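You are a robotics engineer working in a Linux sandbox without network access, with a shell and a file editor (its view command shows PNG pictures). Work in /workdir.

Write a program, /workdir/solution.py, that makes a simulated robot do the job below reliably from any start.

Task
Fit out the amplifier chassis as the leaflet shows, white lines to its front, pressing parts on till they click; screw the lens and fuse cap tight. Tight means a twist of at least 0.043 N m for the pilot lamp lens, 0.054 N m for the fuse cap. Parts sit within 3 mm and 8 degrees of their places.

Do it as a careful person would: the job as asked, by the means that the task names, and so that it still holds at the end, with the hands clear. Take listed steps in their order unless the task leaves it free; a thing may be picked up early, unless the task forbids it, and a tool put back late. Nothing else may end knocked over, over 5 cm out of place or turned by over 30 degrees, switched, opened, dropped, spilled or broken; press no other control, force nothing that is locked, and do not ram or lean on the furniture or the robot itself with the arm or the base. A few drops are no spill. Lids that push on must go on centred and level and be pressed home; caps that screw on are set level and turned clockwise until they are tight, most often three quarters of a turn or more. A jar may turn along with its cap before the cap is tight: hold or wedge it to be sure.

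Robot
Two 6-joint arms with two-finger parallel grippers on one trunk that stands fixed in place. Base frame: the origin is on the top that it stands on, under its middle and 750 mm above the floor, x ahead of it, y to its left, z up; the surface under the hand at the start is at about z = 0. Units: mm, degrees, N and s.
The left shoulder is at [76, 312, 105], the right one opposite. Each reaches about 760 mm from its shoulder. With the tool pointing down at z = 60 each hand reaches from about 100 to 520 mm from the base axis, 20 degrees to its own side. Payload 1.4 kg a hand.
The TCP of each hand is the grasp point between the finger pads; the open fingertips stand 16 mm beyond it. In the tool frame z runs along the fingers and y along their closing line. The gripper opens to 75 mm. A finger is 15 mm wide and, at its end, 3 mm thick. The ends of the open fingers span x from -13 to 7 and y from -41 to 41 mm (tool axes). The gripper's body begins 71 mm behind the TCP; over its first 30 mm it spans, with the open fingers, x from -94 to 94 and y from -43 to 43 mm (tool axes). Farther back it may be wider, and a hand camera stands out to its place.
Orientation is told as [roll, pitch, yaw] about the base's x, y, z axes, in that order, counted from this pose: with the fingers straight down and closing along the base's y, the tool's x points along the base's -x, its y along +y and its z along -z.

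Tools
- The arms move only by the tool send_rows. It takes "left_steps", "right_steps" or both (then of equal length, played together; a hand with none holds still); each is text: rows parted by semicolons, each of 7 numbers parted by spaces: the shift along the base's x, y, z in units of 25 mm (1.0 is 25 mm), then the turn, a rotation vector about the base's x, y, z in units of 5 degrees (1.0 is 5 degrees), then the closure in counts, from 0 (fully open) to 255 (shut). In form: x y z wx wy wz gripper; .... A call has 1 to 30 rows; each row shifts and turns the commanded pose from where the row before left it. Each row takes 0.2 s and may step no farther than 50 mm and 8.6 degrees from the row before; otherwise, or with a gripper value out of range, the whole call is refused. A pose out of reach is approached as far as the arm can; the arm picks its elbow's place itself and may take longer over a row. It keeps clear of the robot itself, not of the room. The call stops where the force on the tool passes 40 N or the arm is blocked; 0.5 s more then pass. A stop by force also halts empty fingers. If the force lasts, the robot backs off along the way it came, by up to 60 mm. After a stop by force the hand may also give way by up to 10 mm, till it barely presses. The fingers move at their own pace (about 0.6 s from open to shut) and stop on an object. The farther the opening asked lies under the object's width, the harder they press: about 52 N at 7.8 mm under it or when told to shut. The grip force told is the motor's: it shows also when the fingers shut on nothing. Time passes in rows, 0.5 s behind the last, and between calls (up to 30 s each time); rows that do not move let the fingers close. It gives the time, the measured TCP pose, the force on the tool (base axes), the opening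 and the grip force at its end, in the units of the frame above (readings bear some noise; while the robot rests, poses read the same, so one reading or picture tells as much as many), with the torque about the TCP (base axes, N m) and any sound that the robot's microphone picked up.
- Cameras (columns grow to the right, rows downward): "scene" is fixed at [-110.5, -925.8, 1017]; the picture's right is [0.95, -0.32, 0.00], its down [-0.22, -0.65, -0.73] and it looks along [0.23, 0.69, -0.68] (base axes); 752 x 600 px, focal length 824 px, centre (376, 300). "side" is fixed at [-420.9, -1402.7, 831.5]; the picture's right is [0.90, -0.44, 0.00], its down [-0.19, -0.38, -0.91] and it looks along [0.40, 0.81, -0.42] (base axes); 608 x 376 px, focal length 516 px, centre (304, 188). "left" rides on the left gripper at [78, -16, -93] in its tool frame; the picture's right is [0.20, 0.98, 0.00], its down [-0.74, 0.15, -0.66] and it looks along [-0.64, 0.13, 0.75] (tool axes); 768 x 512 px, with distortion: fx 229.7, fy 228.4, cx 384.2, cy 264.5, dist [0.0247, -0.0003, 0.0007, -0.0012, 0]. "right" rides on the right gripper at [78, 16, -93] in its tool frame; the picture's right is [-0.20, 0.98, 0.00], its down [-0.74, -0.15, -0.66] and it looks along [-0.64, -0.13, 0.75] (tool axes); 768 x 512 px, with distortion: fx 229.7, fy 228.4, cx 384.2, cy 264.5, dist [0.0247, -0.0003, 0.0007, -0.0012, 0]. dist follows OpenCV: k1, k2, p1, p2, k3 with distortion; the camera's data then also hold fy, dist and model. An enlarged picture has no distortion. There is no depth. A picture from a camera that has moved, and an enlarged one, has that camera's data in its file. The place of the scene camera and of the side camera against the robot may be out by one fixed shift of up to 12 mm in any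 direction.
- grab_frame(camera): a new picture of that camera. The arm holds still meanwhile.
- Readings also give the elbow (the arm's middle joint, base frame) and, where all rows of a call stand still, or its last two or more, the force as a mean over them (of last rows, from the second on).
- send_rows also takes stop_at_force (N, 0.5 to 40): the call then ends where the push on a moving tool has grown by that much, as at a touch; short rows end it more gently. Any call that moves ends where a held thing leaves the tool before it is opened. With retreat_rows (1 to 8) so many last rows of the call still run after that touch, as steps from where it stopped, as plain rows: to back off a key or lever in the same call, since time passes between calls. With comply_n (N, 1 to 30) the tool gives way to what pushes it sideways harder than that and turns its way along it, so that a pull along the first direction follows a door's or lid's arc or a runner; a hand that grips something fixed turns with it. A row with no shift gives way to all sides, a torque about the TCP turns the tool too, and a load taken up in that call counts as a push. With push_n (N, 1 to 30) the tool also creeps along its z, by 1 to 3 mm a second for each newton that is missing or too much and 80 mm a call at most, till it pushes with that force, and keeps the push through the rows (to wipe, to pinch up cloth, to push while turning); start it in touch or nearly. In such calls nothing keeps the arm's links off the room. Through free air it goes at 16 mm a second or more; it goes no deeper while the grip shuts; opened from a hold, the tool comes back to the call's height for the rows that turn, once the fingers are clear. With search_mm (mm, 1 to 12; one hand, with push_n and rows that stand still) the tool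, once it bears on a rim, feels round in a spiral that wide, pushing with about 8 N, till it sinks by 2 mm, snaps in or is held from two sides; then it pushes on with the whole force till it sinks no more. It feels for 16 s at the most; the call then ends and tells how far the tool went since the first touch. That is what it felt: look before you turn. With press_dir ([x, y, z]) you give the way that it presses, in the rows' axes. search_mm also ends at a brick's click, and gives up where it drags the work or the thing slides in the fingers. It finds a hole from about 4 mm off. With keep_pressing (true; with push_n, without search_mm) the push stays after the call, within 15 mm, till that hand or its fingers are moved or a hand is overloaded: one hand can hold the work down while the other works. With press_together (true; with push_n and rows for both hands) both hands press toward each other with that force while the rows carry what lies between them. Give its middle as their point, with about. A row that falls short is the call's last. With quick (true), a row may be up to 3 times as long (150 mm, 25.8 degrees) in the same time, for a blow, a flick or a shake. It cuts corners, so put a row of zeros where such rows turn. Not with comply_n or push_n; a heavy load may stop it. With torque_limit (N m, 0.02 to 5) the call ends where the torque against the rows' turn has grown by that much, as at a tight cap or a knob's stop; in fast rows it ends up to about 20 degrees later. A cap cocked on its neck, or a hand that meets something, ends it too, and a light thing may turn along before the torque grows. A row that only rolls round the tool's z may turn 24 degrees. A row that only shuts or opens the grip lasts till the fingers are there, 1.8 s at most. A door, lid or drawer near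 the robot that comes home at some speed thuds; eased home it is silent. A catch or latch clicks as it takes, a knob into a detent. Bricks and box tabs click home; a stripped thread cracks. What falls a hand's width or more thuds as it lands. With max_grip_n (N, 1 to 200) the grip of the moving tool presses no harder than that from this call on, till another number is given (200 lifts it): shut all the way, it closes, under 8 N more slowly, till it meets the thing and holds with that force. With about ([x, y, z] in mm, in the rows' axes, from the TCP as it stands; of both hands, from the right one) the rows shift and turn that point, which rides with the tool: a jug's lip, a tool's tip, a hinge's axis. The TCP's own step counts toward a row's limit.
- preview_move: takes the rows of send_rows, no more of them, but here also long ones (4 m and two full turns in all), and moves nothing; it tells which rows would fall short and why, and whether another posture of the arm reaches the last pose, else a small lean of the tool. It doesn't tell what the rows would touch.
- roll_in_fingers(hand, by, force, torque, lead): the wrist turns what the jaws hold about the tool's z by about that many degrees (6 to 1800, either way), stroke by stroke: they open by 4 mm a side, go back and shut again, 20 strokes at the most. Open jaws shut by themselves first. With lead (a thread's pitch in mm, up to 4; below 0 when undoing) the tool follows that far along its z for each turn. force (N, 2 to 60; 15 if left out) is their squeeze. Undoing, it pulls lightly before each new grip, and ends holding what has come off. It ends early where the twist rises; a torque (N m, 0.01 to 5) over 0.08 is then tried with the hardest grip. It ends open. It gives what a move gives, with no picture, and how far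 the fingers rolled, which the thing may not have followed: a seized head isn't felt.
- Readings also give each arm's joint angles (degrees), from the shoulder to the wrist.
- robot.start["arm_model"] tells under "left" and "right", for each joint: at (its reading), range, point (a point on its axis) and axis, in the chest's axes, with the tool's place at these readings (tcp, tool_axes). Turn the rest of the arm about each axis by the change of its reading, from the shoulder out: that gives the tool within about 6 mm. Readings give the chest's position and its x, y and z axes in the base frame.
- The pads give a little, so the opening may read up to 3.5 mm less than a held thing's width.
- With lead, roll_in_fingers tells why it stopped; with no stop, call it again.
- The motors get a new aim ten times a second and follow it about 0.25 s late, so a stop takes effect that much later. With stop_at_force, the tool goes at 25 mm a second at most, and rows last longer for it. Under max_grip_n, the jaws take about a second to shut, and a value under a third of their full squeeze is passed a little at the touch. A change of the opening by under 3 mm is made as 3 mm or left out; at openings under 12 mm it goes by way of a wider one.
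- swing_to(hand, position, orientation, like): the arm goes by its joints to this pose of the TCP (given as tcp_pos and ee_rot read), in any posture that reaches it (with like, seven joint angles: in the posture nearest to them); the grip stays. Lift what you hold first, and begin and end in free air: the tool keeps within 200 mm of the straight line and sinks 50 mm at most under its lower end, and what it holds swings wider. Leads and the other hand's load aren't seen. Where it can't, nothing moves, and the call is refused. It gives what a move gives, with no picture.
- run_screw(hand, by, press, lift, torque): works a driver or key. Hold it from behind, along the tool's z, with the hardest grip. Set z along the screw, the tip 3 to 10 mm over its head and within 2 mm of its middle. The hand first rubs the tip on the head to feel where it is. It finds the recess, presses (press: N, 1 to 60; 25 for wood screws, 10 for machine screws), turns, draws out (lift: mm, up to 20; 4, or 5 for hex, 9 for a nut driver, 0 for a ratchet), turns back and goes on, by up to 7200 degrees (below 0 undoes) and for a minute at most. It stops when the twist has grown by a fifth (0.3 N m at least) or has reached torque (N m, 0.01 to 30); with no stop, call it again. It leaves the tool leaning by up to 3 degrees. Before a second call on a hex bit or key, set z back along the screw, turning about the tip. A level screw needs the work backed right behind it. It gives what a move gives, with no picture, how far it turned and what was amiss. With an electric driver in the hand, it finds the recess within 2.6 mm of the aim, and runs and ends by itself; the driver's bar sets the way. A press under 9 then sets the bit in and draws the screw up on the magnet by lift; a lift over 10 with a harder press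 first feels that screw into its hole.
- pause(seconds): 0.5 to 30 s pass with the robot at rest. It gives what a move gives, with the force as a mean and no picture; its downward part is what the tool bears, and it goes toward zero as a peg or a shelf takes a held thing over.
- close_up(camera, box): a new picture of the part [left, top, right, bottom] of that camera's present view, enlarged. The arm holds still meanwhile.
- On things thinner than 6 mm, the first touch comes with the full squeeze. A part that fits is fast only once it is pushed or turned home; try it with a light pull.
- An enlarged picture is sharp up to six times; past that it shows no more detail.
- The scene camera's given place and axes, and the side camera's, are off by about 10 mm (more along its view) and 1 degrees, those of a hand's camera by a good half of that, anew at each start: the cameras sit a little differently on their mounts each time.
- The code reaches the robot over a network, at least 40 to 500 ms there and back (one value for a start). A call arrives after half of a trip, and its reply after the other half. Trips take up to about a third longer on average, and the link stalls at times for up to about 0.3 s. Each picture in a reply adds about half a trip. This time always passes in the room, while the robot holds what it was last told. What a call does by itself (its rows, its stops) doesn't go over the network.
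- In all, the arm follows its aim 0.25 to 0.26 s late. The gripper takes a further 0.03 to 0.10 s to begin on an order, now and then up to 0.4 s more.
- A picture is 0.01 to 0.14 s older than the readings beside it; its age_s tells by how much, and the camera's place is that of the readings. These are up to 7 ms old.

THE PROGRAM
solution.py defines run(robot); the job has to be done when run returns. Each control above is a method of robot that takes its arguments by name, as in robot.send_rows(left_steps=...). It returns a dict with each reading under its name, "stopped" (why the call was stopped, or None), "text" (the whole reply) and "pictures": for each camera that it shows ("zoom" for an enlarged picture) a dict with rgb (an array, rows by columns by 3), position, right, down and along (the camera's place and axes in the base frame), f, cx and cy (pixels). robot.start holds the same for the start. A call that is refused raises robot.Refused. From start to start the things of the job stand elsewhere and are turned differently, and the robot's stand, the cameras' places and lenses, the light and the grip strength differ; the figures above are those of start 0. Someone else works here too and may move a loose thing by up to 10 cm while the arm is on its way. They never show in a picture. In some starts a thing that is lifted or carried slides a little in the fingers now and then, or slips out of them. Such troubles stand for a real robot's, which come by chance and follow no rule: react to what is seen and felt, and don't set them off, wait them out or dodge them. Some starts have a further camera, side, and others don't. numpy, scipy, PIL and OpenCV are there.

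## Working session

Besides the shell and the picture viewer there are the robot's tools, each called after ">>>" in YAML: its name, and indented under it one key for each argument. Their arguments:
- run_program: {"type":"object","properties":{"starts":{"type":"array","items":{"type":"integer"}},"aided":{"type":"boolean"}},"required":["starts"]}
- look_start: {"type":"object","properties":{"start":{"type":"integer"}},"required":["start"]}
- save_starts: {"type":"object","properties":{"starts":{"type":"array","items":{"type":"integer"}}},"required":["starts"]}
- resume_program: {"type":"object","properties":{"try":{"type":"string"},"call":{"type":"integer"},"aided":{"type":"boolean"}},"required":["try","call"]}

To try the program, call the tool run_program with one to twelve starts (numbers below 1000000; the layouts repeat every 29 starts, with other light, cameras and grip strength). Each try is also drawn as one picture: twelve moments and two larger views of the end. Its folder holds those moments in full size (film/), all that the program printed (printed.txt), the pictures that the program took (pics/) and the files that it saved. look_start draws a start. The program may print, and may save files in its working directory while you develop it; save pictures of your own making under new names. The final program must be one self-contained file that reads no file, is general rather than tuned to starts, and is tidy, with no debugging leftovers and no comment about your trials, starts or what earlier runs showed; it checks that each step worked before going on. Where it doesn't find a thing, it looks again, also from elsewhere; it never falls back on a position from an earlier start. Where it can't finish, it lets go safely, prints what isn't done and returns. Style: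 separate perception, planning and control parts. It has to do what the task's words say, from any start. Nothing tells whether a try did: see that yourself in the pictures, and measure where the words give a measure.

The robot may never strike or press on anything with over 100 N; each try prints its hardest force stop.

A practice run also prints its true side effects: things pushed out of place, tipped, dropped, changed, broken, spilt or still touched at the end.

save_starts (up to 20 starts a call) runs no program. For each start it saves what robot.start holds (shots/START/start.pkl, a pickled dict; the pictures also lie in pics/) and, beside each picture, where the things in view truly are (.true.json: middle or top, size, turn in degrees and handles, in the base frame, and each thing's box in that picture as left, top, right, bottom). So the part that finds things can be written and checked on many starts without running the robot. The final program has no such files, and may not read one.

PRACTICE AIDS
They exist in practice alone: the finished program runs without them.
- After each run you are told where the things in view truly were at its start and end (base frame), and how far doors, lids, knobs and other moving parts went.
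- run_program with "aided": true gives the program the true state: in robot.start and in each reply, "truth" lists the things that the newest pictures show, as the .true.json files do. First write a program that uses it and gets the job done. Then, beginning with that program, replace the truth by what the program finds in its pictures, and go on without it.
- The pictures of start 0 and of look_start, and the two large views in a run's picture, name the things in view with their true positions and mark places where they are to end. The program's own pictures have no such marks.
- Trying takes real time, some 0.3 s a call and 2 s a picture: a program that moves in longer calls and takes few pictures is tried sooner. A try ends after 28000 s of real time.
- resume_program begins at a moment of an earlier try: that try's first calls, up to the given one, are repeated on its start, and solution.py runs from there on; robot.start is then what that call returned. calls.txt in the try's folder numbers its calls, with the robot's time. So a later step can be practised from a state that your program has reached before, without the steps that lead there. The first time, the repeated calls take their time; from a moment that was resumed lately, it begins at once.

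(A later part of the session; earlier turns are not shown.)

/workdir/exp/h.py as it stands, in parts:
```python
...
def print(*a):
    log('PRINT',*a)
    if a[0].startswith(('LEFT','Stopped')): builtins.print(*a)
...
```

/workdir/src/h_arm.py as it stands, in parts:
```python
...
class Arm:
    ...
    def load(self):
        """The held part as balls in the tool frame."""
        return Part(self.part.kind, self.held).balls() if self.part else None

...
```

```bash
cd /workdir; awk '$1>=700 && $1<=717' runs/034_start350/log.txt | cut -c1-175; echo ...; awk '$1>=760 && $1<=860' runs/034_start350/log.txt | cut -c1-175 | head -75; grep -n "Seat(" -B1 -A1 src/a3_parts.py | tail -12
```

```text
 702  1319   inplace #82 cam0.3 True like 0.86 fuse cap [ -59. -160. 83.] t0.0 | err [0. 0. 0.] t0
 702  1319 SEAT shaft 1 red knob cpu 108 mem 339 real 3677
 702  1319  TAKE left SEAT c14.4 [17.3 -247.2 19.5] t0 lean12 h22 gap18 tool12>12 to [-59. 165. 61.] t0
 707  1334   again #83 cam0.5 True moved 1.8 like 0.82 red knob [ 17.7 -247.3 17.8] t0.0 l-159 | err [ 0.7 -0.3 -0.2] t0 dl1
 712  1342     settle 3.1/0.3 > 2.1/0.2 in 2
 712  1342     close_in True 4 [-1.5 -0.7 -1.4] tcp[15.7 -246.5 32.6] F[0. -0.4 -0.2] Mz0.00 gap35.1 g0 aim[-0.2 1.4 -1.6]
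 713  1343   grip moved [0.4 -1.8 3.4] foot[17.7 -247.3 8.8] t0.0 F[-0.4 -0.8 -0.1] Mz0.04 gap17.7 g52 aim[-0.6 3.3 -5.1]
 714  1345   taken foot[16.7 -250.2 34.7] t0.7 F[1.7 -3.5 0.4] Mz0.00 gap17.7 g52 aim[-0. 1.4 -0.9]
 717  1352   inhand #84 cam0.6 SLID by [1.8 -2.6 5. ] like 0.72 red knob [-56.4 162.9 91.4] t0.0 l179 | err [ 0.6 -1.1 -0.6] t1 dl-0
...
 761  1469    get_clear right [-0.3 -0. -1. ]
 761  1469  TAKE left SEAT c9.1 [-65.8 354.7 17.2] t0 lean0 h23 gap18 tool0>0 to [-59. 165. 61.] t0
 764  1472   again #88 cam0.2 True moved 2.6 like 0.89 red knob [-65.3 352.6 18.5] t0.0 l-31 | err [-0.3 -0.4 0.5] t0 dl-1
 768  1478   grip moved [-0.4 -0.8 -1.3] foot[-65.3 352.6 9.5] t0.0 F[-0.3 -0.3 -0.1] Mz-0.03 gap17.7 g52 aim[0.2 0.4 0.2]
 769  1480   taken foot[-66.2 351.3 32.5] t0.4 F[0. 0.3 -0.8] Mz-0.02 gap17.7 g52 aim[0.9 1.2 1.9]
 772  1487   inhand #89 cam0.3  by [0.1 -0.1 -0.2] like 0.54 red knob [-57.9 165.8 89.9] t0.0 l179 | err [ 0.1 -0.2 -0.1] t1 dl-2
 774  1491     glide 1 foot[-58.7 164.9 65.1] t0.1 F[0.2 -0.1 0.8] Mz0.06 gap17.7 g52 aim[-0.3 0. -0.1]
 774  1491   slip_past True
 775  1492   press 12 foot[-59.2 163.2 62.1] t0.5 F[-1.2 1.8 10.5] Mz0.00 gap17.7 g52 aim[-2.5 -6. -8.9] 
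 776  1494   press 20 foot[-59.1 163.6 60.9] t0.5 F[-1.8 0.6 18.6] Mz0.04 gap17.7 g52 aim[-4.9 -11.3 -18.4] 
 777  1495    > heard: snap
 777  1495   press 28 foot[-60.3 163.6 58.1] t0.7 F[-2. 1.3 26.5] Mz0.02 gap17.7 g52 aim[-6.2 -15.9 -24.3] CLICK
 779  1498   release foot[-58.8 164.8 61.9] t0.3 F[1.2 0.9 1. ] Mz0.00 gap17.7 g53 aim[-0.2 0.3 -0.9] moved [-0.3 -0.2 -0.3]
 782  1500   inplace #90 cam0.2 True like 0.75 red knob [-59. 165. 70.] t0.0 l-179 | err [ 0. 0. -1.] t0 dl0
 782  1500 SEAT shaft 2 black knob cpu 117 mem 339 real 4165
 782  1500  TAKE right park c23.2 [-1.8 -297.1 18.2] t0 lean0 h23 gap18 tool0>0 to [-80. -260. 9.] t0
 786  1513   again #91 cam0.2 True moved 1.4 like 0.79 black kno [ -2.3 -296.3 19.3] t0.0 l-153 | err [-0.3 0.7 1.3] t0 dl-1
 790  1519   grip moved [0. 0.4 -0.1] foot[-2.3 -296.3 10.2] t0.0 F[0.7 0.9 2.8] Mz0.04 gap18.0 g52 aim[-0.5 0.3 0.4]
 791  1521   taken foot[-3. -296.6 31.5] t1.0 F[0.1 -0.2 -0.7] Mz-0.03 gap18.0 g52 aim[0.3 0.3 3.8]
 794  1525   inhand #92 cam0.2  by [0.2 -0.4 -0.3] like 0.90 black kno [ -79.6 -261.4 34.2] t0.3 l-77 | err [-0.6 -0.4 1.2] t0 dl-2
 795  1528     glide 1 foot[-78.7 -259.1 10.2] t0.5 F[-0.3 -0.3 1.4] Mz-0.01 gap18.0 g52 aim[-1.1 -0.9 -1.1]
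 796  1529     glide 1 foot[-78.6 -259. 10.1] t0.5 F[-0.2 1.5 5.4] Mz-0.01 gap18.0 g52 aim[-1.3 -0.9 -5. ]
 797  1530     glide 1 foot[-78.7 -259.1 10.2] t0.4 F[-0.6 -0.1 -0.1] Mz0.00 gap18.0 g52 aim[-1.2 -0.7 -0.5]
 797  1530   touch_down None
 799  1533   release foot[-78.7 -259.1 10.2] t0.4 F[-0.6 -0.1 -0.1] Mz0.00 gap18.0 g52 aim[-1.2 -0.7 -0.5] moved [-1.2 -0.3 -0.2]
 800  1534  TAKE left SEAT c9.4 [-78.8 -259.2 19.3] t0 lean0 h23 gap18 tool0>0 to [-59. 117. 61.] t0
 805  1549   again #93 cam0.3 True moved 1.2 like 0.86 black kno [ -78. -258.8 18.5] t0.0 l-75 | err [-0. 0.2 0.5] t0 dl-0
 810  1556   grip moved [0.1 0.2 -0.5] foot[-78. -258.8 9.4] t0.0 F[0.3 -1.7 0.8] Mz-0.01 gap17.7 g52 aim[0.1 0.3 0. ]
 811  1558   taken foot[-77.8 -260.2 37.7] t0.9 F[-0.4 -0.1 0.2] Mz0.00 gap17.7 g52 aim[-0.2 0.8 -3.3]
 814  1566   inhand #94 cam0.5  by [-0.1 0.2 0.2] like 0.87 black kno [-59.5 116.5 87.3] t0.5 l179 | err [-0.5 0.5 0.3] t1 dl-1
 816  1569     glide 1 foot[-59. 116.4 65.7] t0.1 F[0.7 0.2 0.2] Mz-0.05 gap17.7 g52 aim[0.1 0.7 -0.7]
 816  1569   slip_past True
 817  1571   press 12 foot[-59.4 115.6 62. ] t0.4 F[-0.6 0.8 9.7] Mz0.03 gap17.7 g52 aim[-2.4 -5.5 -8.5] 
 818  1573    > heard: snap
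 818  1573   press 20 foot[-59.2 115.5 60.6] t0.4 F[-0.1 1.5 18.3] Mz-0.01 gap17.7 g52 aim[-4.5 -9.3 -18.9] CLICK
 820  1575   release foot[-59. 117.2 61.9] t0.4 F[-0.4 -0.4 1.6] Mz-0.01 gap17.7 g52 aim[-0.2 -0.2 -0.9] moved [-0.1 -0.2 -0.1]
 823  1577   inplace #95 cam0.4 True like 0.80 black kno [-59. 117. 70.] t0.0 l-179 | err [ 0. 0. -1.] t0 dl1
 823  1577 SEAT shaft 3 black knob cpu 125 mem 339 real 4285
 823  1577  TAKE right park c21.2 [17.4 -343.1 18.4] t0 lean0 h23 gap18 tool0>0 to [-95. -245. 9.] t0
 827  1590   again #96 unplaced cam0.0 True moved 0.5 like 0.86 black kno [ 17.4 -342.6 18.3] t0.0 l-169 | err [0.4 0.4 0.3] t0 dl1
 831  1596   grip moved [-0.1 0.4 -0.1] foot[17.4 -342.6 9.2] t0.0 F[0.3 0.5 0.2] Mz-0.01 gap17.4 g52 aim[0. 0.1 0.4]
 832  1598   taken foot[16.4 -343. 31.1] t0.5 F[-0.8 1.1 0.1] Mz0.00 gap17.4 g52 aim[0.9 0.1 3.1]
 833  1601    > stopped in row 12 (right hand): the held thing left the tool; the commanded pose is now the measured one
 834  1603 PRINT black knob: the black knob has left the fingers
 835  1604    get_clear left [0.3 -0.1 0.1]
 835  1604  SEARCH black knob [-41.3 -272.4 82.6]
 838  1607  searched True ['black kno [ 2. -285.9 19.5] t0.0 l-121 | err [-0. 0.1 1.5] t0 dl-0']
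 838  1607  TAKE right park c22.2 [2. -285.9 19.5] t0 lean0 h23 gap18 tool0>0 to [-95. -245. 9.] t0
 841  1617   again #98 cam0.3 True moved 0.6 like 0.76 black kno [ 1.9 -285.3 19.5] t0.0 l-122 | err [-0.1 0.7 1.5] t0 dl-1
 845  1623   grip moved [0.1 -0.1 -0.2] foot[1.9 -285.3 10.4] t0.0 F[0.9 -0.9 -0.5] Mz0.00 gap17.7 g51 aim[0.1 -0.4 -0.6]
 846  1625   taken foot[0.3 -285.6 32.7] t0.6 F[0.4 0.1 -0.1] Mz0.01 gap17.7 g52 aim[1.3 0.5 2.7]
 849  1628   inhand #99 cam0.3  by [-0.3 -0.7 -0.5] like 0.89 black kno [ -94. -244.8 34.7] t0.4 l-76 | err [0. 0.2 0.7] t0 dl-1
 850  1631     glide 1 foot[-95.2 -245.2 9.5] t0.1 F[0.4 -0.5 1.8] Mz0.01 gap17.7 g52 aim[0.2 0.2 -0.5]
 851  1632     glide 1 foot[-95.3 -244.9 9.3] t0.1 F[0.3 -1. 6.5] Mz-0.01 gap17.7 g52 aim[0.3 -0.1 -4.3]
 852  1633     glide 1 foot[-95.4 -245.1 9.6] t0.1 F[0.3 0.6 0.8] Mz-0.02 gap17.7 g52 aim[0.3 0.2 -0.6]
 852  1633   touch_down None
 854  1636   release foot[-95.4 -245.1 9.6] t0.1 F[0.3 0.6 0.8] Mz-0.02 gap17.7 g52 aim[0.3 0.2 -0.6] moved [0.3 0.1 -0.8]
 855  1637  TAKE left SEAT c8.1 [-95.4 -245.1 18.6] t0 lean0 h23 gap18 tool0>0 to [-59. 69. 61.] t0
 860  1650   again #100 cam0.2 True moved 0.8 like 0.84 black kno [ -94.6 -245.4 18.6] t0.0 l-73 | err [ 0.4 -0.4 0.6] t0 dl1
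138-    knobs = (RED_KNOB, BLACK_KNOB, BLACK_KNOB, BLACK_KNOB, RED_KNOB)
139:    return ([Seat(name, kind, place, 73, [73], 61, pressed=True) for name, kind, place in octal]
140:            + [Seat(f"preamp socket {i + 1}", PREAMP, p, 67.2, [67.2], 60, pressed=True) for i, p in enumerate(NOVAL_SOCKETS)]
141:            + [Seat(f"preamp tube {i + 1}", SHIELD, p, 116, [112, 67.2], 59.5, pressed=True) for i, p in enumerate(NOVAL_SOCKETS)]
142:            + [Seat("fuse holder", FUSE, FUSE_HOLDER, 79, [79], 59),
143:               Seat("pilot lamp", LENS, PILOT_STUD, 68, [68], 59.5, lead=1.0),
144:               Seat("fuse holder", CAP, FUSE_HOLDER, 91, [79], 70.5, lead=1.5)]
145:            + [Seat(f"shaft {i + 1}", kind, p, 72, [72], 61, pressed=True) for i, (kind, p) in enumerate(zip(knobs, SHAFTS))])
```

```bash
cd /workdir; cat src/g_moves.py
```

```text
# ======================================================================================
# Planning: the next move for a part. It goes to its seat if one hold suits both ends. Else it
# is stood upright where a hand can take it from above, or first laid down where that can be done.
# All costs are in the same units, of which one more move costs MOVE.
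# ======================================================================================

MOVE = 12.0
ROLL = 9.0  # how far a part may roll when it is laid down
PROMISING = 10.0  # the cost up to which a nudge is better than a cramped grip
SPINS = np.arange(0, 360, 15)
TURNS = np.array([pose(rot(EZ * angle)) for angle in SPINS])
SUMS = (np.arange(len(SPINS))[:, None] + np.arange(len(SPINS))) % len(SPINS)


def grips_at(spin, lean, height, deep, aside):
    """Poses of the tool in a part's frame: it leans from the part's axis, and the axis at this
    height passes so deep beyond the TCP and so far aside from it."""
    grips = np.tile(np.eye(4), (len(spin), 1, 1))
    grips[:, :3, :3] = Rotation.from_euler("ZY", np.column_stack([spin, lean]), degrees=True).as_matrix() @ TOOL_DOWN
    grips[:, :3, 3] = np.outer(height, EZ) + np.einsum("nij,nj->ni", grips[:, :3, :3], np.column_stack([1 + 0 * deep, aside, -deep]))
    return grips


def end_grips_at(spin, lean, height, deep, aside):
    """Like grips_at, but the fingers close along the axis, one way round or the other by the sign of lean."""
    grips = np.tile(np.eye(4), (len(spin), 1, 1))
    grips[:, :3, :3] = Rotation.from_euler("ZX", np.column_stack([spin, np.where(lean > 0, 90, -90)]), degrees=True).as_matrix()
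    grips[:, :3, 3] = np.outer(height, EZ) + np.einsum("nij,nj->ni", grips[:, :3, :3], np.column_stack([1 + aside, 0 * deep, -deep]))
    return grips


def on_fingertips(lean, facing, place):
    """Poses of the tool, leaning about x and y and facing round z, with the lowest point of its closed fingertips at a place."""
    tools = np.tile(np.eye(4), (len(place), 1, 1))
    turns = Rotation.from_rotvec(lean @ [EX, EY], degrees=True) * Rotation.from_rotvec(np.outer(facing, EZ), degrees=True)
    tools[:, :3, :3] = turns.as_matrix() @ TOOL_DOWN
    tips = np.array([(x, y, 16.0) for x in (-8, 7) for y in (-3, 3)]) @ tools[:, :3, :3].transpose(0, 2, 1)
    low = np.exp(-2 * (tips[..., 2:] - tips[..., 2:].min(1, keepdims=True)))
    tools[:, :3, 3] = place - (tips * low).sum(1) / low.sum(1)
    return tools


class Holds:
    """Ways to hold a kind of part, short of a turn round its axis.

    For each: the tool's pose in the part's frame, how far it leans from the axis, the gap, the width
    that the fingers have to pass, and a cost, which is infinite if the pads would not bear."""

    def __init__(self, kind, grips):
        heights = np.arange(0.25, kind.length, 0.5)
        x, _, z = np.einsum("nji,nhj->inh", grips[:, :3, :3], np.outer(heights, EZ) - grips[:, None, :3, 3])
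        radii, nearby = (kind.girth(heights) * ((z < 16 + spare) & (x < 7 + spare) & (x > finger_edge(z) - spare)) for spare in (0, 4.0))
        touched = (radii > radii.max(1, keepdims=True) - 0.5) & (radii > 0)
        count = np.maximum(touched.sum(1), 1)
        deep = np.where(touched, z, 16).min(1)
        endwise = np.abs(grips[:, 2, 1]) > 0.7
        self.grips, self.gaps = grips, np.where(endwise, kind.length, 2 * radii.max(1))
        self.widths = np.where(endwise, kind.length, 2 * kind.radius)
        self.leans = np.round(np.degrees(np.arccos(np.clip(-grips[:, 2, 2], -1, 1))))
        self.costs = 60 / np.minimum(count, 50) + 5 * (self.gaps < 1.4 * kind.radius) + 4 * (2 * nearby.max(1) > self.gaps + 1)
        self.costs += (self.leans > 30) * (np.abs(touched @ heights / count - kind.length / 2) / 25 + 0.15 * np.maximum(deep - 6, 0))
        self.costs[(count < 8) | (z.min(1) < -48) | (deep > 13.2) | (np.where(touched, z, -99).max(1) < 4)] = np.inf
        self.costs[endwise] = 20 / np.maximum(np.min([7 - x, x - finger_edge(z), 16 - z], 0)[endwise, 0], 0.1)


@functools.lru_cache(maxsize=None)
def usual_grips(kind):
    rows = []
    for lean in [0] + [sign * lean for lean in (12, 25, 40, 50, 57, 66, 78, 90, 105, 120, 135) for sign in (1, -1)]:
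        step = 7.0 if kind.length > 35 else 3.0 if abs(lean) > 30 else 1.5
        rows += [(0, lean, height, deep, 0) for height in np.arange(kind.length - 2, 2, -step) for deep in (11, 6.5)[:1 + (abs(lean) > 30)]]
    grips = grips_at(*np.array(rows).T)
    return grips[np.isfinite(Holds(kind, grips).costs)]


def way_back(kind, grip):
    """How far the tool has to draw back from a grip for its fingertips to be well off the part."""
    if angle_between(grip[:3, 2], -EZ) > 30:
        return 38.0
    return kind.length - grip[2, 3] + 16 + 8


class Move:
    """An arm takes a part with the tool at grip, in the part's frame, and brings it to the pose place.

    With a stroke, the closed fingertips only nudge the part, by going through these shifts."""

    def __init__(self, cost, arm=None, part=None, grip=None, gap=0.0, opening=0.0, place=None, stroke=None):
        self.cost, self.arm, self.part, self.grip, self.stroke = cost, arm, part, grip, stroke
        self.gap, self.opening, self.place, self.seated = gap, opening, place, False

    def tool_at_end(self, held):
        """The tool's pose that brings the part to its place, if the part has the pose held in the tool frame."""
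        R = self.place[:3, :3]
        if not (self.seated and self.part.kind.line):
            comes = (self.place @ self.grip @ held)[:3, :3]
            R = align(comes[:, 2], R[:, 2]) @ comes
        return pose(R, self.place[:3, 3]) @ inv(held)


def cheapest(moves):
    return min(moves, key=lambda move: move.cost, default=Move(np.inf))


class Planner:
    """Plans for one part and its seat. rooms holds what each arm has to keep clear of.

    whim spreads the costs at random, so that a move that has failed need not be chosen again."""

    def __init__(self, rooms, ground, part, seat, whim, spare=12.0):
        self.rooms, self.ground, self.part, self.seat, self.kind = rooms, ground, part, seat, part.kind
        self.spare, self.whim = spare, whim
        self.holds, self.takes = Holds(part.kind, usual_grips(part.kind)), {}
        straight = np.flatnonzero(self.holds.leans <= (0 if seat.lead else 12 if seat.pressed else 25 if part.tilt < 30 else 66))
        self.fits = {arm: self._fits(arm, straight) for arm in rooms}
        self.least_fit = min(fit.min(initial=3 * MOVE) for _, fit in self.fits.values())

    def room_for_hand(self, arm, tools, width):
        """For poses of the open hand: how far the joints keep from their limits, and the hand from the room."""
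        joints, room = arm.model.rough_joints(tools), self.rooms[arm]
        margin = arm.kinematics.margin(joints)
        groups = hand_groups(round(width + self.spare * (width > 0)), round(width - 1), arm.kinematics.sign_of_side)
        clear = np.full(margin.shape, -99.0)
        clear[margin > 0] = room.least_distance(tools[margin > 0], groups, 6.0)
        T, points = tools[clear > -3], arm.kinematics.wrist_points(joints[clear > -3])
        wrist = room.distances((points @ T[:, :3, :3].transpose(0, 2, 1) + T[:, None, :3, 3]).reshape(-1, 3)).min(1).reshape(-1, 4)
        clear[clear > -3] = np.minimum(clear[clear > -3], wrist.min(1) - LINK_RADIUS - 6)
        return margin, clear

    @staticmethod
    def _strain_of(arm, tools, margin, clear):
        stretch = np.maximum(np.linalg.norm(tools[:, :2, 3] - arm.foot[:2], axis=1) - 380, 0)
        ease = 0.25 * np.maximum(13 - margin, 0) + (stretch / 60) ** 2 + np.maximum(stretch - 160, 0) / 5
        return 3 / (np.abs(clear) + 0.7) - 0.45 + ease + np.arccos(np.clip(-tools[:, 2, 2], -1, 1))

    def _strain(self, arm, tools, width, among):
        """The cost of having the open hand at each of these poses; infinite where it cannot be."""
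        tools, strain = tools[among], np.full(among.shape, np.inf)
        margin, clear = self.room_for_hand(arm, tools, width)
        strain[among] = np.where((margin > 5) & (clear > 0.7), self._strain_of(arm, tools, margin, clear), np.inf)
        return strain

    def _table(self, arm, T, chosen, rise=25.0):
        """The costs of the chosen holds (rows) at each turn (columns) on the part at a pose.

        The hand also has to rise from there and to draw back along its fingers."""
        tools, width = T @ TURNS @ self.holds.grips[chosen, None], self.holds.widths[chosen].max(initial=0)
        back, raised = tools.copy(), tools.copy()
        back[..., 3] -= tools[..., 2] * np.array([way_back(self.kind, grip) for grip in self.holds.grips[chosen]])[:, None, None]
        raised[..., 2, 3] += rise
        margin = np.minimum(*[arm.kinematics.margin(arm.model.rough_joints(poses)) for poses in (back, raised)])
        table = self._strain(arm, tools, width, margin > 4) + 0.2 * np.maximum(9 - margin, 0)
        return table + 0.3 * self._strain(arm, back, width, np.isfinite(table)) + self.whim * RANDOM.random(table.shape)

    def _fits(self, arm, chosen):
        """The holds with which an arm can seat the part, and their costs."""
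        seat = self.seat
        table = self._table(arm, seat.pose(seat.home), chosen, seat.clear + 7 - seat.home)
        table += (self.holds.costs + self.holds.leans / 8)[chosen, None]
        if seat.lead:
            beside = [[np.roll(np.isfinite(table), way * step, 1) for step in range(1, 17)] for way in (1, -1)]
            sweep = 15 * np.cumprod(beside, 1).sum((0, 1))
            table += np.where(sweep < 60, np.inf, 1200 / np.maximum(sweep, 1) - 5)
        elif self.kind.pins[0] and self.kind.line:
            table += 1.5 * (np.abs(wrap(SPINS - 180)) > 50)
        best = np.argsort(table.min(1))[:10]
        best = best[np.isfinite(table[best].min(1))]
        return chosen[best], table[best]

    def _misgivings(self, arm, tools):
        """The cost of poses that are like those in which an arm has failed to get the part."""
        costs = np.zeros(tools.shape[:-2])
        for T in [T for name, T in self.part.failures if name == arm.name]:
            apart = np.linalg.norm(tools[..., :3, 3] - T[:3, 3], axis=-1) / 30
            turned_away = np.linalg.norm(tools[..., :3, :3] - T[:3, :3], axis=(-2, -1))
            costs += 5 * np.exp(-apart ** 2 - turned_away ** 2)
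        return costs

    def _takes(self, arm):
        """The costs of all holds on the part where it is."""
        if arm not in self.takes:
            table = self._table(arm, self.part.T, np.arange(len(self.holds.costs))) + self.holds.costs[:, None]
            self.takes[arm] = table + self._misgivings(arm, self.part.T @ TURNS @ self.holds.grips[:, None])
        return self.takes[arm]

    def take_only_by(self, offers):
        """Lets the part be taken by these (arm, grip, cost) alone."""
        first = len(self.holds.grips)
        self.holds = Holds(self.kind, np.array([*self.holds.grips] + [grip for _, grip, _ in offers]))
        self.takes = {arm: np.full((len(self.holds.grips), len(SPINS)), np.inf) for arm in self.rooms}
        for row, (arm, _, cost) in enumerate(offers, first):
            self.takes[arm][row, 0] = cost
        return self

    def reach_in(self, endwise):
        """For a part that none of the usual holds can get at: seeks the clearest grips between and beside them,
        or those from end to end."""
        length = self.kind.length
        grips_for, width, heights = (end_grips_at, length, [length / 2] * 2) if endwise else (grips_at, 2 * self.kind.radius, (2, length - 2))
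        low, high = vec(-180, -135, heights[0], 8, -4), vec(180, 135, heights[1], 13, 4)
        offers = []
        for arm in self.rooms if width + self.spare <= OPEN else ():
            guesses = RANDOM.uniform(low, high, (1500 if endwise else 12000, 5))
            for step in range(7):
                grips = grips_for(*guesses.T)
                tools = self.part.T @ grips
                margin, clear = self.room_for_hand(arm, tools, width)
                back = np.minimum(*self.room_for_hand(arm, tools @ pose(p=-30 * EZ), width)) if step else margin
                costs = -3 * np.minimum(np.minimum(clear, margin - 6), back - 3) + self._misgivings(arm, tools)
                costs += Holds(self.kind, grips).costs if step else 0
                best = np.argsort(costs)[:40 if step else 150]
                found = [(arm, grips[i], costs[i] + 18) for i in best[:6] if clear[i] > -0.5 and min(margin[i], back[i]) > 0]
                spread = RANDOM.normal(size=(500, 5)) * (8, 8, 4, 1.5, 1.5) * 0.7 ** step
                guesses = np.concatenate([guesses[best], np.clip(guesses[RANDOM.choice(best, 500)] + spread, low, high)])
            offers += found
        return self.take_only_by(offers)

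    def _move(self, arm, chosen, table, T, future):
        """The best move to the pose T, or to a turn of it, with the future costs of each turn."""
        if not len(chosen):
            return Move(np.inf)
        total = self._takes(arm)[chosen, :, None] + table[:, SUMS] + future
        row, spin, turn = np.unravel_index(total.argmin(), total.shape)
        hold = chosen[row]
        return Move(total.min(), arm, self.part, TURNS[spin] @ self.holds.grips[hold], self.holds.gaps[hold],
                    self.holds.widths[hold] + self.spare, T @ TURNS[turn])

    def _best_takes(self, arm, count):
        """The cheapest holds on the part where it is, of as many different leans as may be."""
        costs, leans = self._takes(arm).min(1), self.holds.leans
        rank = costs + 0.5 * np.sum((leans == leans[:, None]) & (costs < costs[:, None]), 1)
        best = np.argsort(rank)[:count]
        return best[np.isfinite(costs[best])]

    def to_seat(self):
        if self.part.line_hidden:
            return Move(np.inf)
        turns = np.where(SPINS == 0, 0.0, np.inf if self.kind.line else 0.0)
        move = cheapest(self._move(arm, *self.fits[arm], self.seat.pose(self.seat.home), turns) for arm in self.rooms)
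        move.seated = True
        return move

    def _onward(self, spot):
        """For the part upright at a spot, at each turn: the cost of getting it to its seat from there."""
        costs = np.full(len(SPINS), self.least_fit + 2 * MOVE + norm(spot - self.seat.place) / 25)
        for arm, (chosen, fit) in self.fits.items():
            if len(chosen):
                table = self._table(arm, pose(p=spot), chosen)
                costs = np.minimum(costs, (fit[:, :, None] + table[:, SUMS]).min((0, 1)))
        if not self.kind.line:
            return np.full(len(SPINS), MOVE + costs.min())
        return MOVE + ndimage.gaussian_filter1d(costs, 1 if self.part.line_seen else 2.5, mode="wrap")

    def _spots(self, arm, size, count, along=0 * EX):
        """Free, flat places of this radius in an arm's reach, drawn out both ways along a vector.

        The best come first, each with a cost."""
        spots = np.stack(np.meshgrid(np.arange(-170, 131, 15.0), np.arange(-500, 521, 15.0), [0.0]), -1).reshape(-1, 3)
        spots[:, 2] = self.ground.under(spots)
        ends = [0 * along, along, -along] if along.any() else [along]
        around = self.ground.under(spots[:, None] + np.array([end + (size + 4) * level(a) for end in ends for a in range(0, 360, 30)]))
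        spots = spots[np.all(around == spots[:, 2:], 1) & np.isin(spots[:, 2], (0, MAT_TOP, CHASSIS_TOP))]
        out = np.linalg.norm(spots - arm.foot, axis=1)
        spots = spots[(out > 150) & (out < 480)]
        room = self.rooms[arm]
        beside = np.array([s.T[2, 3] + s.half[2] for s in room.solids]) > spots[:, 2:] + 1
        free = np.min([np.where(beside, room.distances(spots + end + 12 * EZ), np.inf).min(1) for end in ends], 0) - size
        costs = 0.05 * np.maximum(35 - free, 0) + 1.2 * (spots[:, 2] == 0) + 4 * (spots[:, 2] == CHASSIS_TOP)
        costs += np.linalg.norm(spots - self.part.middle, axis=1) / 250 + np.linalg.norm(spots - self.seat.place, axis=1) / 400
        picked = []
        for i in np.argsort(costs)[free[np.argsort(costs)] > 9]:
            if len(picked) < count and all(norm(spots[i] - spot) > 40 for spot, _ in picked):
                picked.append((spots[i], costs[i]))
        return picked

    def upright(self):
        best = Move(np.inf)
        for arm in self.rooms:
            chosen = self._best_takes(arm, 28)
            least = self._takes(arm).min() + MOVE + self.least_fit
            for spot, cost in self._spots(arm, self.kind.radius, 50) if len(chosen) else []:
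                if np.isfinite(best.cost) and cost + least > best.cost - 0.8:
                    break
                table = self._table(arm, pose(p=spot), chosen)
                if np.isfinite(table).any():
                    best = cheapest([best, self._move(arm, chosen, table, pose(p=spot), self._onward(spot) + cost)])
        return best

    def _raisings(self, arm):
        """The holds with which an arm can best stand the part up, and the costs of that."""
        holds = self.holds
        leaning = np.flatnonzero((holds.leans >= 50) & (holds.leans <= 57))
        leaning = leaning[np.argsort(holds.costs[leaning])][:24]
        costs = [self._table(arm, pose(p=spot), leaning).min(1) + cost for spot, cost in self._spots(arm, self.kind.radius, 20)]
        costs = np.min(costs, 0, initial=2 * MOVE) + holds.costs[leaning]
        best = np.argsort(costs)[:8]
        return leaning[best], costs[best]

    def laid_down(self):
        """The best move that leaves the part lying in a new way, so that an arm can stand it up even if it rolls."""
        kind, best = self.kind, Move(np.inf)
        raisings = {arm: self._raisings(arm) for arm in self.rooms}
        for arm, angle in itertools.product(self.rooms, range(0, 360, 30)):
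            chosen, along = self._best_takes(arm, 12), level(angle) * (kind.length - kind.radius) / 2
            for spot, cost in self._spots(arm, kind.radius + ROLL / 2, 12, along) if len(chosen) else []:
                axis = unit(level(angle) - kind.droop * EZ)
                T = placed(kind, spot - self.ground.gap(kind, spot[None], axis[None])[0] * EZ, axis, EZ).T
                if any(pose_gap(T, was)[0] < 30 and angle_between(along, was[:3, 2]) < 25 for was in self.part.history + [self.part.T]):
                    continue
                move = self._move(arm, chosen, self._table(arm, T, chosen), T, 2.5 * MOVE + cost)
                if move.cost < best.cost - 2:
                    rolled = [shifted(T, aside * level(angle + 90)) for aside in (-ROLL, ROLL)]
                    move.cost += min([2 * MOVE] + [max((self._table(raiser, at, holds).min(1) + costs).min() for at in rolled)
                                                   for raiser, (holds, costs) in raisings.items()])
                    best = cheapest([best, move])
        return best

    def _room_to_grip(self, T):
        """How well the open hand keeps clear in the clearest few of the usual holds on the part at a pose."""
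        tools = T @ TURNS @ self.holds.grips[:, None]
        found = [self.room_for_hand(arm, tools, 2 * self.kind.radius) for arm in self.rooms]
        return np.sort([np.minimum(margin - 8, clear) for margin, clear in found], None)[-12:].mean()

    def _way_to_room(self, way):
        """How far the lying part had best go along a way, and a cost, which is under zero if a hand can get at it there."""
        part, room = self.part, next(iter(self.rooms.values()))
        beside = np.array([s.T[2, 3] + s.half[2] for s in room.solids]) > part.middle[2] - self.kind.radius / 2
        balls, shifts, options = part.balls(), (0, 5, 10, 17, 25, 35, 46), [(np.inf, 0)]
        gaps = [(room.distances(balls[:, :3] + far * way)[:, beside] - balls[:, 3:]).min(0) for far in shifts]
        for far, gap in zip(shifts[1:], gaps[1:]):
            if np.any(gap < np.minimum(gaps[0], 0) - 1.5) or options[-1][0] < -9:
                break
            fall = max(self.ground.gap(self.kind, part.middle[None] + far * way, part.axis[None])[0], 0)
            again = any(norm(part.middle + far * way - start) < 6 for start, _ in part.nudges)
            options.append((far / 8 + 15 * again - 5 * min(self._room_to_grip(shifted(part.T, far * way - fall * EZ)), 3.5), far))
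        return min(options)

    def _strokes(self, way, far):
        """Strokes along a way, over the lying part or from behind it.

        For each: where it starts, how far it bears down, how far it is to go in touch with the part,
        how much of that the part follows, and a cost."""
        part, length = self.part, self.kind.length
        lengthwise, low = abs(way @ part.axis) > 0.7, -0.4 * self.kind.radius * EZ
        if lengthwise:
            yield part.middle - (length / 2 + 10) * way + low, 0.0, far + 2, 1.0, 2.0
        for share in (0.08, 0.3, 0.55, 0.8, 0.9):
            at, radius, aside = part.at(share * length), float(self.kind.girth(share * length)), abs(share - 0.55)
            if radius > 0.7 * self.kind.radius and lengthwise:
                yield at + radius * EZ, 4.5, far + 8, 0.75, 5 + 12 * aside
            elif radius > 0.7 * self.kind.radius:
                yield at + radius * EZ, 4.5, min(2 * far, 1.2 * radius + 4) + 8, 0.4, 12 * aside
            if not lengthwise:
                yield at - (radius + 10) * way + low, 0.0, far + 2, 1 - aside, 3 + 12 * aside

    def _try_strokes(self, arm, tools, reaches, way, bear):
        """For strokes from these poses: their strain, by how much they lack room, and how far they go in touch."""
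        def ahead(far):
            poses = tools.copy()
            poses[:, :3, 3] += np.outer(far, way)
            return poses

        body, fingers = Room(self.part.solids()), hand_groups(0, 0, arm.kinematics.sign_of_side)
        stations = (tools @ pose(p=-38 * EZ), tools, ahead(reaches / 2), ahead(reaches))
        margin, clear = np.min([self.room_for_hand(arm, poses, 0) for poses in stations], 0)
        apart = body.least_distance(tools, fingers, 25.0)
        strain, spare = self._strain_of(arm, tools, margin, np.maximum(clear, 1.5)), np.minimum(margin - 5, clear + 0.5)
        if bear:
            return strain, np.maximum(-np.minimum(spare, apart + 5), 0), reaches
        sunk = -body.least_distance(ahead(apart + 5), fingers, 25.0)
        lack = np.maximum(-np.min([spare, apart - 1.5, sunk - 3.3], 0), 0)
        return strain + 0.1 * np.maximum(7 - apart, 0), lack, reaches - apart - 5 + sunk

    def _nudge(self, arm, way, start, bear, wanted, follows):
        """The best way for an arm to make a stroke, or as much of it as there is room for.

        A guess holds the tool's lean and heading, where the stroke starts and how far along the way it ends."""
        scatter = vec(12, 12, 20, *[4 * (bear == 0)] * 3, wanted / 2)
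        guesses = RANDOM.uniform(vec(-50, -50, -180, *start, 0), vec(50, 50, 180, *start, 12), (1000, 7))
        for step in range(25):
            tools, offsets = on_fingertips(guesses[:, :2], guesses[:, 2], guesses[:, 3:6]), guesses[:, 3:6] - start
            reaches = guesses[:, 6] - offsets @ way
            strain, lack, touch = self._try_strokes(arm, tools, reaches, way, bear)
            costs = 1.5 * strain + 20 * np.abs(1 - touch / wanted) + 0.02 * np.sum(np.cross(offsets, way) ** 2, 1)
            costs += self._misgivings(arm, tools) + self.whim * RANDOM.random(len(tools))
            best = np.argsort(costs + (3 + 4 * lack) * lack + 2 * np.clip(8 - touch, 0, None))[:30]
            found = [i for i in best if lack[i] < 0.3 and follows * touch[i] > 4]
            if lack.min() > max(8 - step, 1) or found and costs[found[0]] < 3 + step / 2:
                break
            jolts = RANDOM.normal(size=(400, 7)) * scatter * RANDOM.uniform(0.05, 1, (400, 1)) * (RANDOM.random((400, 7)) < 0.6)
            guesses = np.concatenate([guesses[best], guesses[RANDOM.choice(best, 400)] + jolts])
        if not found:
            return Move(np.inf)
        i, down, end = found[0], -bear * EZ, (reaches[found[0]] + 3) * way
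        stroke = [3 * EZ, down, down, down, end + down, end + down, end + 10 * EZ] if bear else [0 * EZ, end, end, end, 0 * EZ]
        return Move(costs[i], arm, self.part, inv(self.part.T) @ tools[i], place=shifted(self.part.T, follows * touch[i] * way), stroke=stroke)

    def _frees(self, move):
        """Whether a hand can at least just get at the part where a move leaves it."""
        planner = Planner(self.rooms, self.ground, Part(self.kind, move.place), self.seat, 0.0).reach_in(False)
        return any(np.isfinite(table).any() for table in planner.takes.values())

    def _nudges(self, limit):
        """For each way that a lying part may go, the best stroke of the closed fingertips, if it costs less than a limit."""
        part = self.part
        for angle in (90, -90, 0, 180) if part.tilt > 70 and len(part.nudges) < 7 else ():
            way, best = level(heading(part.axis) + angle), Move(limit)
            future, far = self._way_to_room(way)
            future += sum(6 + 8 * (way @ blocked > 0.8) for blocked in part.blocked_ways)
            for (*stroke, cost), arm in itertools.product(sorted(self._strokes(way, far), key=lambda s: s[-1]), self.rooms):
                if future + cost + 3 < best.cost:
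                    move = self._nudge(arm, way, *stroke)
                    move.cost += future + cost
                    best = cheapest([best, move])
            if best.arm:
                yield best

    def nudged_free(self):
        """The best nudge toward where a hand can well get at the part."""
        return cheapest(self._nudges(PROMISING))

    def nudged_anyhow(self):
        """The best nudge that is left, if may be to where a hand can just get at the part."""
        moves = list(self._nudges(np.inf))
        return cheapest([move for move in moves if self._frees(move)] or moves)


def next_move(planners, steps=(Planner.to_seat, Planner.upright, Planner.laid_down)):
    """The best move of the first sort that any of these planners finds."""
    for step in steps:
        move = cheapest(step(planner) for planner in planners)
        if np.isfinite(move.cost):
            return move
    return None
```

```bash
cd /workdir; cat src/a3_parts.py | sed -n 1,145p
```

```text
# ======================================================================================
# The parts. Each is round about its own z, which starts at its foot; its x points to its
# white line, if it has one.
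# ======================================================================================


class Kind:
    """outline: (height, radius, material) corners from the middle of the foot round to the middle of the top.

    glass: the clear bulb's ends and radius.
    line: the white line's two ends as (height, radius), how far from its middle it is white and where
    it no longer is, and its contrast.
    droop: the slope of its axis as it lies."""

    def __init__(self, name, count, outline, glass=None, line=None, droop=0.0):
        self.name, self.count, self.outline, self.glass, self.line, self.droop = name, count, outline, glass, line, droop
        self.length = outline[-1][0]
        self.radius = max([r for _, r, _ in outline] + [glass[2] if glass else 0.0])
        self.pins = max([(0.0, 0.0)] + [(h, r) for h, r, material in outline if material == "pins"])

    def girth(self, heights):
        """The radius that fingers would meet at these heights."""
        steps = [h + 1e-3 * i for i, (h, _, _) in enumerate(self.outline)]
        radii = np.interp(heights, steps, [r for _, r, _ in self.outline], 0, 0)
        if self.glass:
            radii = np.where((heights > self.glass[0]) & (heights < self.glass[1]), self.glass[2], radii)
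        return radii


def octal_tube(name, count, base, top):
    outline = [(0, 9.5, "pins"), (12, 9.5, "pins"), (12, 16, base), (32.5, 16, base), (32.5, 8.5, base),
               (36, 8.5, "anode"), (36, 13.1, "mica"), (37, 13.1, "mica"), (37, 8.5, "mica"), (top - 13.4, 8.5, "anode"),
               (top - 8, 8.5, "glass"), (top - 8, 14.2, "mirror"), (top - 4, 12, "mirror"), (top, 0, "mirror")]
    return Kind(name, count, outline, (32.5, top - 8, 14.2), ((15, 16.2), (28, 16.2), 0.85, 3.0, 1.0), 1.8 / (top - 40.5))


def knob(name, count, colour):
    outline = [(0, 3.3, "hole"), (0, 11.35, colour), (2.5, 11.35, colour), (2.5, 9.25, colour), (16.5, 9.25, colour),
               (18.1, 8.25, colour), (18.1, 0, colour)]
    return Kind(name, count, outline, line=((18.5, 1), (18.5, 7.6), 0.6, 1.56, 0.7), droop=0.15)


POWER = octal_tube("power tube", 2, "black", 76.7)
RECTIFIER = octal_tube("rectifier", 1, "red", 86.2)
CAPACITOR = Kind("capacitor", 1, [(0, 9.5, "pins"), (12, 9.5, "pins"), (12, 16, "black"), (65.4, 16, "blue"),
                                  (65.4, 14.4, "blue"), (67.4, 14.4, "metal"), (67.4, 0, "metal")],
                 line=((18, 16.1), (60.5, 16.1), 0.85, 3.0, 1.3))
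PREAMP = Kind("preamp tube", 3, [(0, 6, "pins"), (7.5, 6, "pins"), (11.3, 6.2, "glass"), (11.3, 9.1, "mica"), (12.3, 9.1, "mica"),
                                 (12.3, 6.2, "mica"), (42.7, 6.2, "anode"), (48.2, 6.2, "glass"), (48.2, 10.1, "mirror"),
                                 (52.1, 8.7, "mirror"), (54.1, 3, "mirror"), (56.6, 0, "mirror")], (7.5, 48.2, 10.1))
SHIELD = Kind("shield", 3, [(0, 13.1, "black"), (61.5, 13.1, "steel"), (63, 12.9, "metal"),
                            (63, 4.5, "metal"), (63, 0, "hole")])
FUSE = Kind("fuse", 1, [(0, 3.1, "mirror"), (7, 3.1, "mirror"), (25, 3, "cream"), (32, 3.1, "mirror"), (32, 0, "mirror")])
LENS = Kind("pilot lamp lens", 1, [(0, 9.6, "mirror"), (8, 9.6, "mirror"), (8, 7.6, "metal"), (12.2, 6.4, "amber"),
                                   (15, 4, "amber"), (15, 0, "amber")])
CAP = Kind("fuse cap", 1, [(0, 7, "hole"), (0, 10.3, "black"), (23, 10.3, "black"), (25, 9.3, "black"), (25, 0, "black")])
BLACK_KNOB = knob("black knob", 3, "black")
RED_KNOB = knob("red knob", 2, "red")
KINDS = [POWER, RECTIFIER, CAPACITOR, PREAMP, SHIELD, FUSE, LENS, CAP, BLACK_KNOB, RED_KNOB]


class Part:
    """A part at a pose. line_seen: its x truly points to its white line, rather than to where that is likely."""

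    def __init__(self, kind, T, score=0.0):
        self.kind, self.T, self.score = kind, T, score
        self.line_seen, self.line_hidden, self.fitted = False, False, False
        self.history = []  # the poses that it has been taken from
        self.failures = []  # each arm's name and pose that have failed to get it
        self.nudges = []  # from where and which way it has been nudged
        self.likeness, self.doubts = 1.0, 0  # how well it has shown at best, and how often it has not been there
        self.vouched = False  # it has just been found in the same place from two sides

    @property
    def axis(self):
        return self.T[:3, 2]

    @property
    def tilt(self):
        return angle_between(self.axis, EZ)

    def at(self, height):
        return self.T[:3, 3] + height * self.axis

    @property
    def middle(self):
        return self.at(self.kind.length / 2)

    @property
    def blocked_ways(self):
        return [way for start, way in self.nudges if norm(start - self.middle) < 4]

    def bands(self):
        pins, radius = self.kind.pins
        return [(0.0, pins, radius)] * (pins > 0) + [(pins, self.kind.length, self.kind.radius)]

    def solids(self):
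        return [rod(self.at(low), self.at(high), radius) for low, high, radius in self.bands()]

    def balls(self):
        """Balls (x, y, z, radius) that roughly fill the part."""
        balls = []
        for low, high, radius in self.bands():
            r = min(radius, (high - low) / 2)
            rim = [(radius - r) * self.T[:3, :3] @ level(a) for a in range(0, 360, 60 if r < radius else 360)]
            for z in np.linspace(low + 0.7 * r, high - 0.7 * r, math.ceil((high - low) / (1.2 * r))):
                balls += [(*(self.at(z) + out), r) for out in rim]
        return np.array(balls)


def placed(kind, middle, axis, front=EX, score=0.0):
    return Part(kind, pose(frame_on_axis(axis, front), middle - unit(axis) * kind.length / 2), score)


# ======================================================================================
# The job, in the leaflet's order
# ======================================================================================


class Seat:
    """Where a part goes. The heights are those of the part's foot: clear of everything, on each rim
    that it has to slip past, and home. It is then pressed, screwed (by this lead a turn) or just left."""

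    def __init__(self, name, kind, place, clear, rims, home, pressed=False, lead=0.0):
        self.name, self.kind, self.place = name, kind, place * (1, 1, 0)
        self.clear, self.rims, self.home, self.pressed, self.lead = clear, rims, home, pressed, lead

    def pose(self, height):
        """The part's pose at a height, with its white line to the front."""
        return pose(rot(180 * EZ), self.place + height * EZ)


def seats_in_order():
    octal = zip(("first power socket", "second power socket", "rectifier socket", "capacitor socket"),
                (POWER, POWER, RECTIFIER, CAPACITOR), OCTAL_SOCKETS)
    knobs = (RED_KNOB, BLACK_KNOB, BLACK_KNOB, BLACK_KNOB, RED_KNOB)
    return ([Seat(name, kind, place, 73, [73], 61, pressed=True) for name, kind, place in octal]
            + [Seat(f"preamp socket {i + 1}", PREAMP, p, 67.2, [67.2], 60, pressed=True) for i, p in enumerate(NOVAL_SOCKETS)]
            + [Seat(f"preamp tube {i + 1}", SHIELD, p, 116, [112, 67.2], 59.5, pressed=True) for i, p in enumerate(NOVAL_SOCKETS)]
            + [Seat("fuse holder", FUSE, FUSE_HOLDER, 79, [79], 59),
               Seat("pilot lamp", LENS, PILOT_STUD, 68, [68], 59.5, lead=1.0),
               Seat("fuse holder", CAP, FUSE_HOLDER, 91, [79], 70.5, lead=1.5)]
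            + [Seat(f"shaft {i + 1}", kind, p, 72, [72], 61, pressed=True) for i, (kind, p) in enumerate(zip(knobs, SHAFTS))])
```

```bash
cd /workdir; grep -n -i "leaflet" src/a2_bench.py; sed -n '/def leaflet_pose/,/^def furniture/p' src/a2_bench.py | head -30; cat dev/t42.py | head -30; ls shots/0 shots/0/pics; python - <<'EOF'
import json,glob
f=sorted(glob.glob('/workdir/shots/0/pics/*scene*.true.json'))[0]; d=json.load(open(f)); print(type(d), str(d)[:700])
EOF
ls runs/034_start348/film | head -20
```

```text
23:LEAFLET_GUESS = vec(150, 20, 0)
24:LEAFLET_PICTURES = [[(-57.5, 22), (-57.5, 80), (-194.5, 80), (-194.5, 22)], [(87.5, 46), (71, 80), (-38, 57), (-22, 19)],
71:def leaflet_pose(x, y, turn):
72:    """The leaflet leans back behind the chassis; its origin is the middle of its lower edge."""
76:def leaflet_solid(T=None):
77:    """The room that the leaflet takes up at a pose or, as long as that is not known, anywhere that it may stand."""
79:        return Solid(leaflet_pose(105, 20, 0) @ pose(p=(70, 0, 150)), (70, 240, 170))
def leaflet_pose(x, y, turn):
    """The leaflet leans back behind the chassis; its origin is the middle of its lower edge."""
    return pose(rot(EZ * turn) @ rot(EY * 20), (x, y, 0))


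def leaflet_solid(T=None):
    """The room that the leaflet takes up at a pose or, as long as that is not known, anywhere that it may stand."""
    if T is None:
        return Solid(leaflet_pose(105, 20, 0) @ pose(p=(70, 0, 150)), (70, 240, 170))
    return Solid(T @ pose(p=(30, 0, 150)), (37, 217, 167))


def furniture():
exec(open('/workdir/dev/rv.py').read())
from scipy.optimize import minimize
ims=[]
def plane(p,Y,S):
    x0,yaw,tilt=p
    R=rot(EZ*yaw)@rot(EY*tilt)
    return np.stack([0*Y,Y,S],-1)@R.T+(x0,0,0)
for s in sorted(SURVEY):
    V=[v for v in views(SURVEY[s]) if v.tag=='whole' and getattr(v,'placed',True)]
    Y,S=np.meshgrid(np.arange(170,-170,-3.),np.arange(200,30,-3.))
    P0=plane((170,0,18),Y,S)
    V=[v for v in V if v.shows(P0).mean()>0.15 and abs(v.eye[1])<300]
    res=None
    for blur in (4,2,1):
        G=[cv2.GaussianBlur(np.log(v.rgb.mean(-1).astype(np.float32)+10),(0,0),0.7) for v in V]
        def cost(p):
            P=plane(p,Y,S); A=[];M=[]
            for v,g in zip(V,G):
                a=v.sample(v.project(P),g); m=v.shows(P).astype(np.float32)
                a=cv2.GaussianBlur(a,(0,0),blur*0.7)-cv2.GaussianBlur(a,(0,0),blur*3); A.append(a*m); M.append(m)
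            A=np.array(A); t=A.sum(0); return -((t*t).sum()-(A*A).sum())/(A*A).sum()
        if res is None: res=min(((cost((x,y,t)),(x,y,t)) for x in range(140,200,10) for y in (-8,-4,0,4,8) for t in (10,15,20,25)))[1]
        r=minimize(cost,res,method='Nelder-Mead',options=dict(initial_simplex=np.array(res)+np.vstack([np.zeros(3),np.diag([4,2,2])]),xatol=0.2,fatol=1e-3)); res=r.x
    print(s,len(V),res,round(r.fun,2))
    Y,S=np.meshgrid(np.arange(280,-280,-1.5),np.arange(360,-20,-1.5)); P=plane(res,Y,S)
    V=[v for v in views(SURVEY[s]) if v.tag=='whole']
    num=0;den=1e-9
    for v in V:
        w=v.shows(P)*(np.abs(unit(v.eye-P)@(rot(EZ*res[1])@rot(EY*res[2]))[:,0])/np.linalg.norm(v.eye-P,axis=-1)*200)**6
        num=num+v.sample(v.project(P),v.rgb)*w[...,None]; den=den+w[...,None]
shots/0:
pics
start.pkl

shots/0/pics:
000_left.json
000_left.png
000_left.true.json
000_right.json
000_right.png
000_right.true.json
000_scene.json
000_scene.png
000_scene.true.json
000_side.json
000_side.png
000_side.true.json
<class 'dict'> {'time_s': 0.0, 'things': [{'name': 'mains fuse', 'centre': [217.0, 347.0, 25.0], 'size': [6.0, 6.0, 32.0], 'yaw': -90.0, 'tilt': 0, 'foot_top_z': [9.0, 41.0]}, {'name': 'power tube', 'centre': [416.0, 348.0, 16.0], 'size': [32.0, 32.0, 77.0], 'yaw': -5.0, 'tilt': 93, 'foot_top_z': [-9.0, 40.0], 'box': [394, 197, 417, 224]}, {'name': 'power tube', 'centre': [417.0, 586.0, 16.0], 'size': [32.0, 32.0, 77.0], 'yaw': -165.0, 'tilt': 93, 'foot_top_z': [-9.0, 40.0], 'box': [354, 140, 372, 163]}, {'name': 'rectifier tube', 'centre': [275.0, 530.0, 25.0], 'size': [32.0, 32.0, 87.0], 'yaw': 125.0, 'tilt': 92, 'foot_top_z': [7.0, 42.0], 'box': [297, 162, 333, 184]}, {'name': 'filter capacitor', 'centr
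00_0s.png
01_72s.png
02_111s.png
03_204s.png
04_290s.png
05_452s.png
06_622s.png
07_906s.png
08_1059s.png
09_1308s.png
10_1533s.png
11_1870s.png
```

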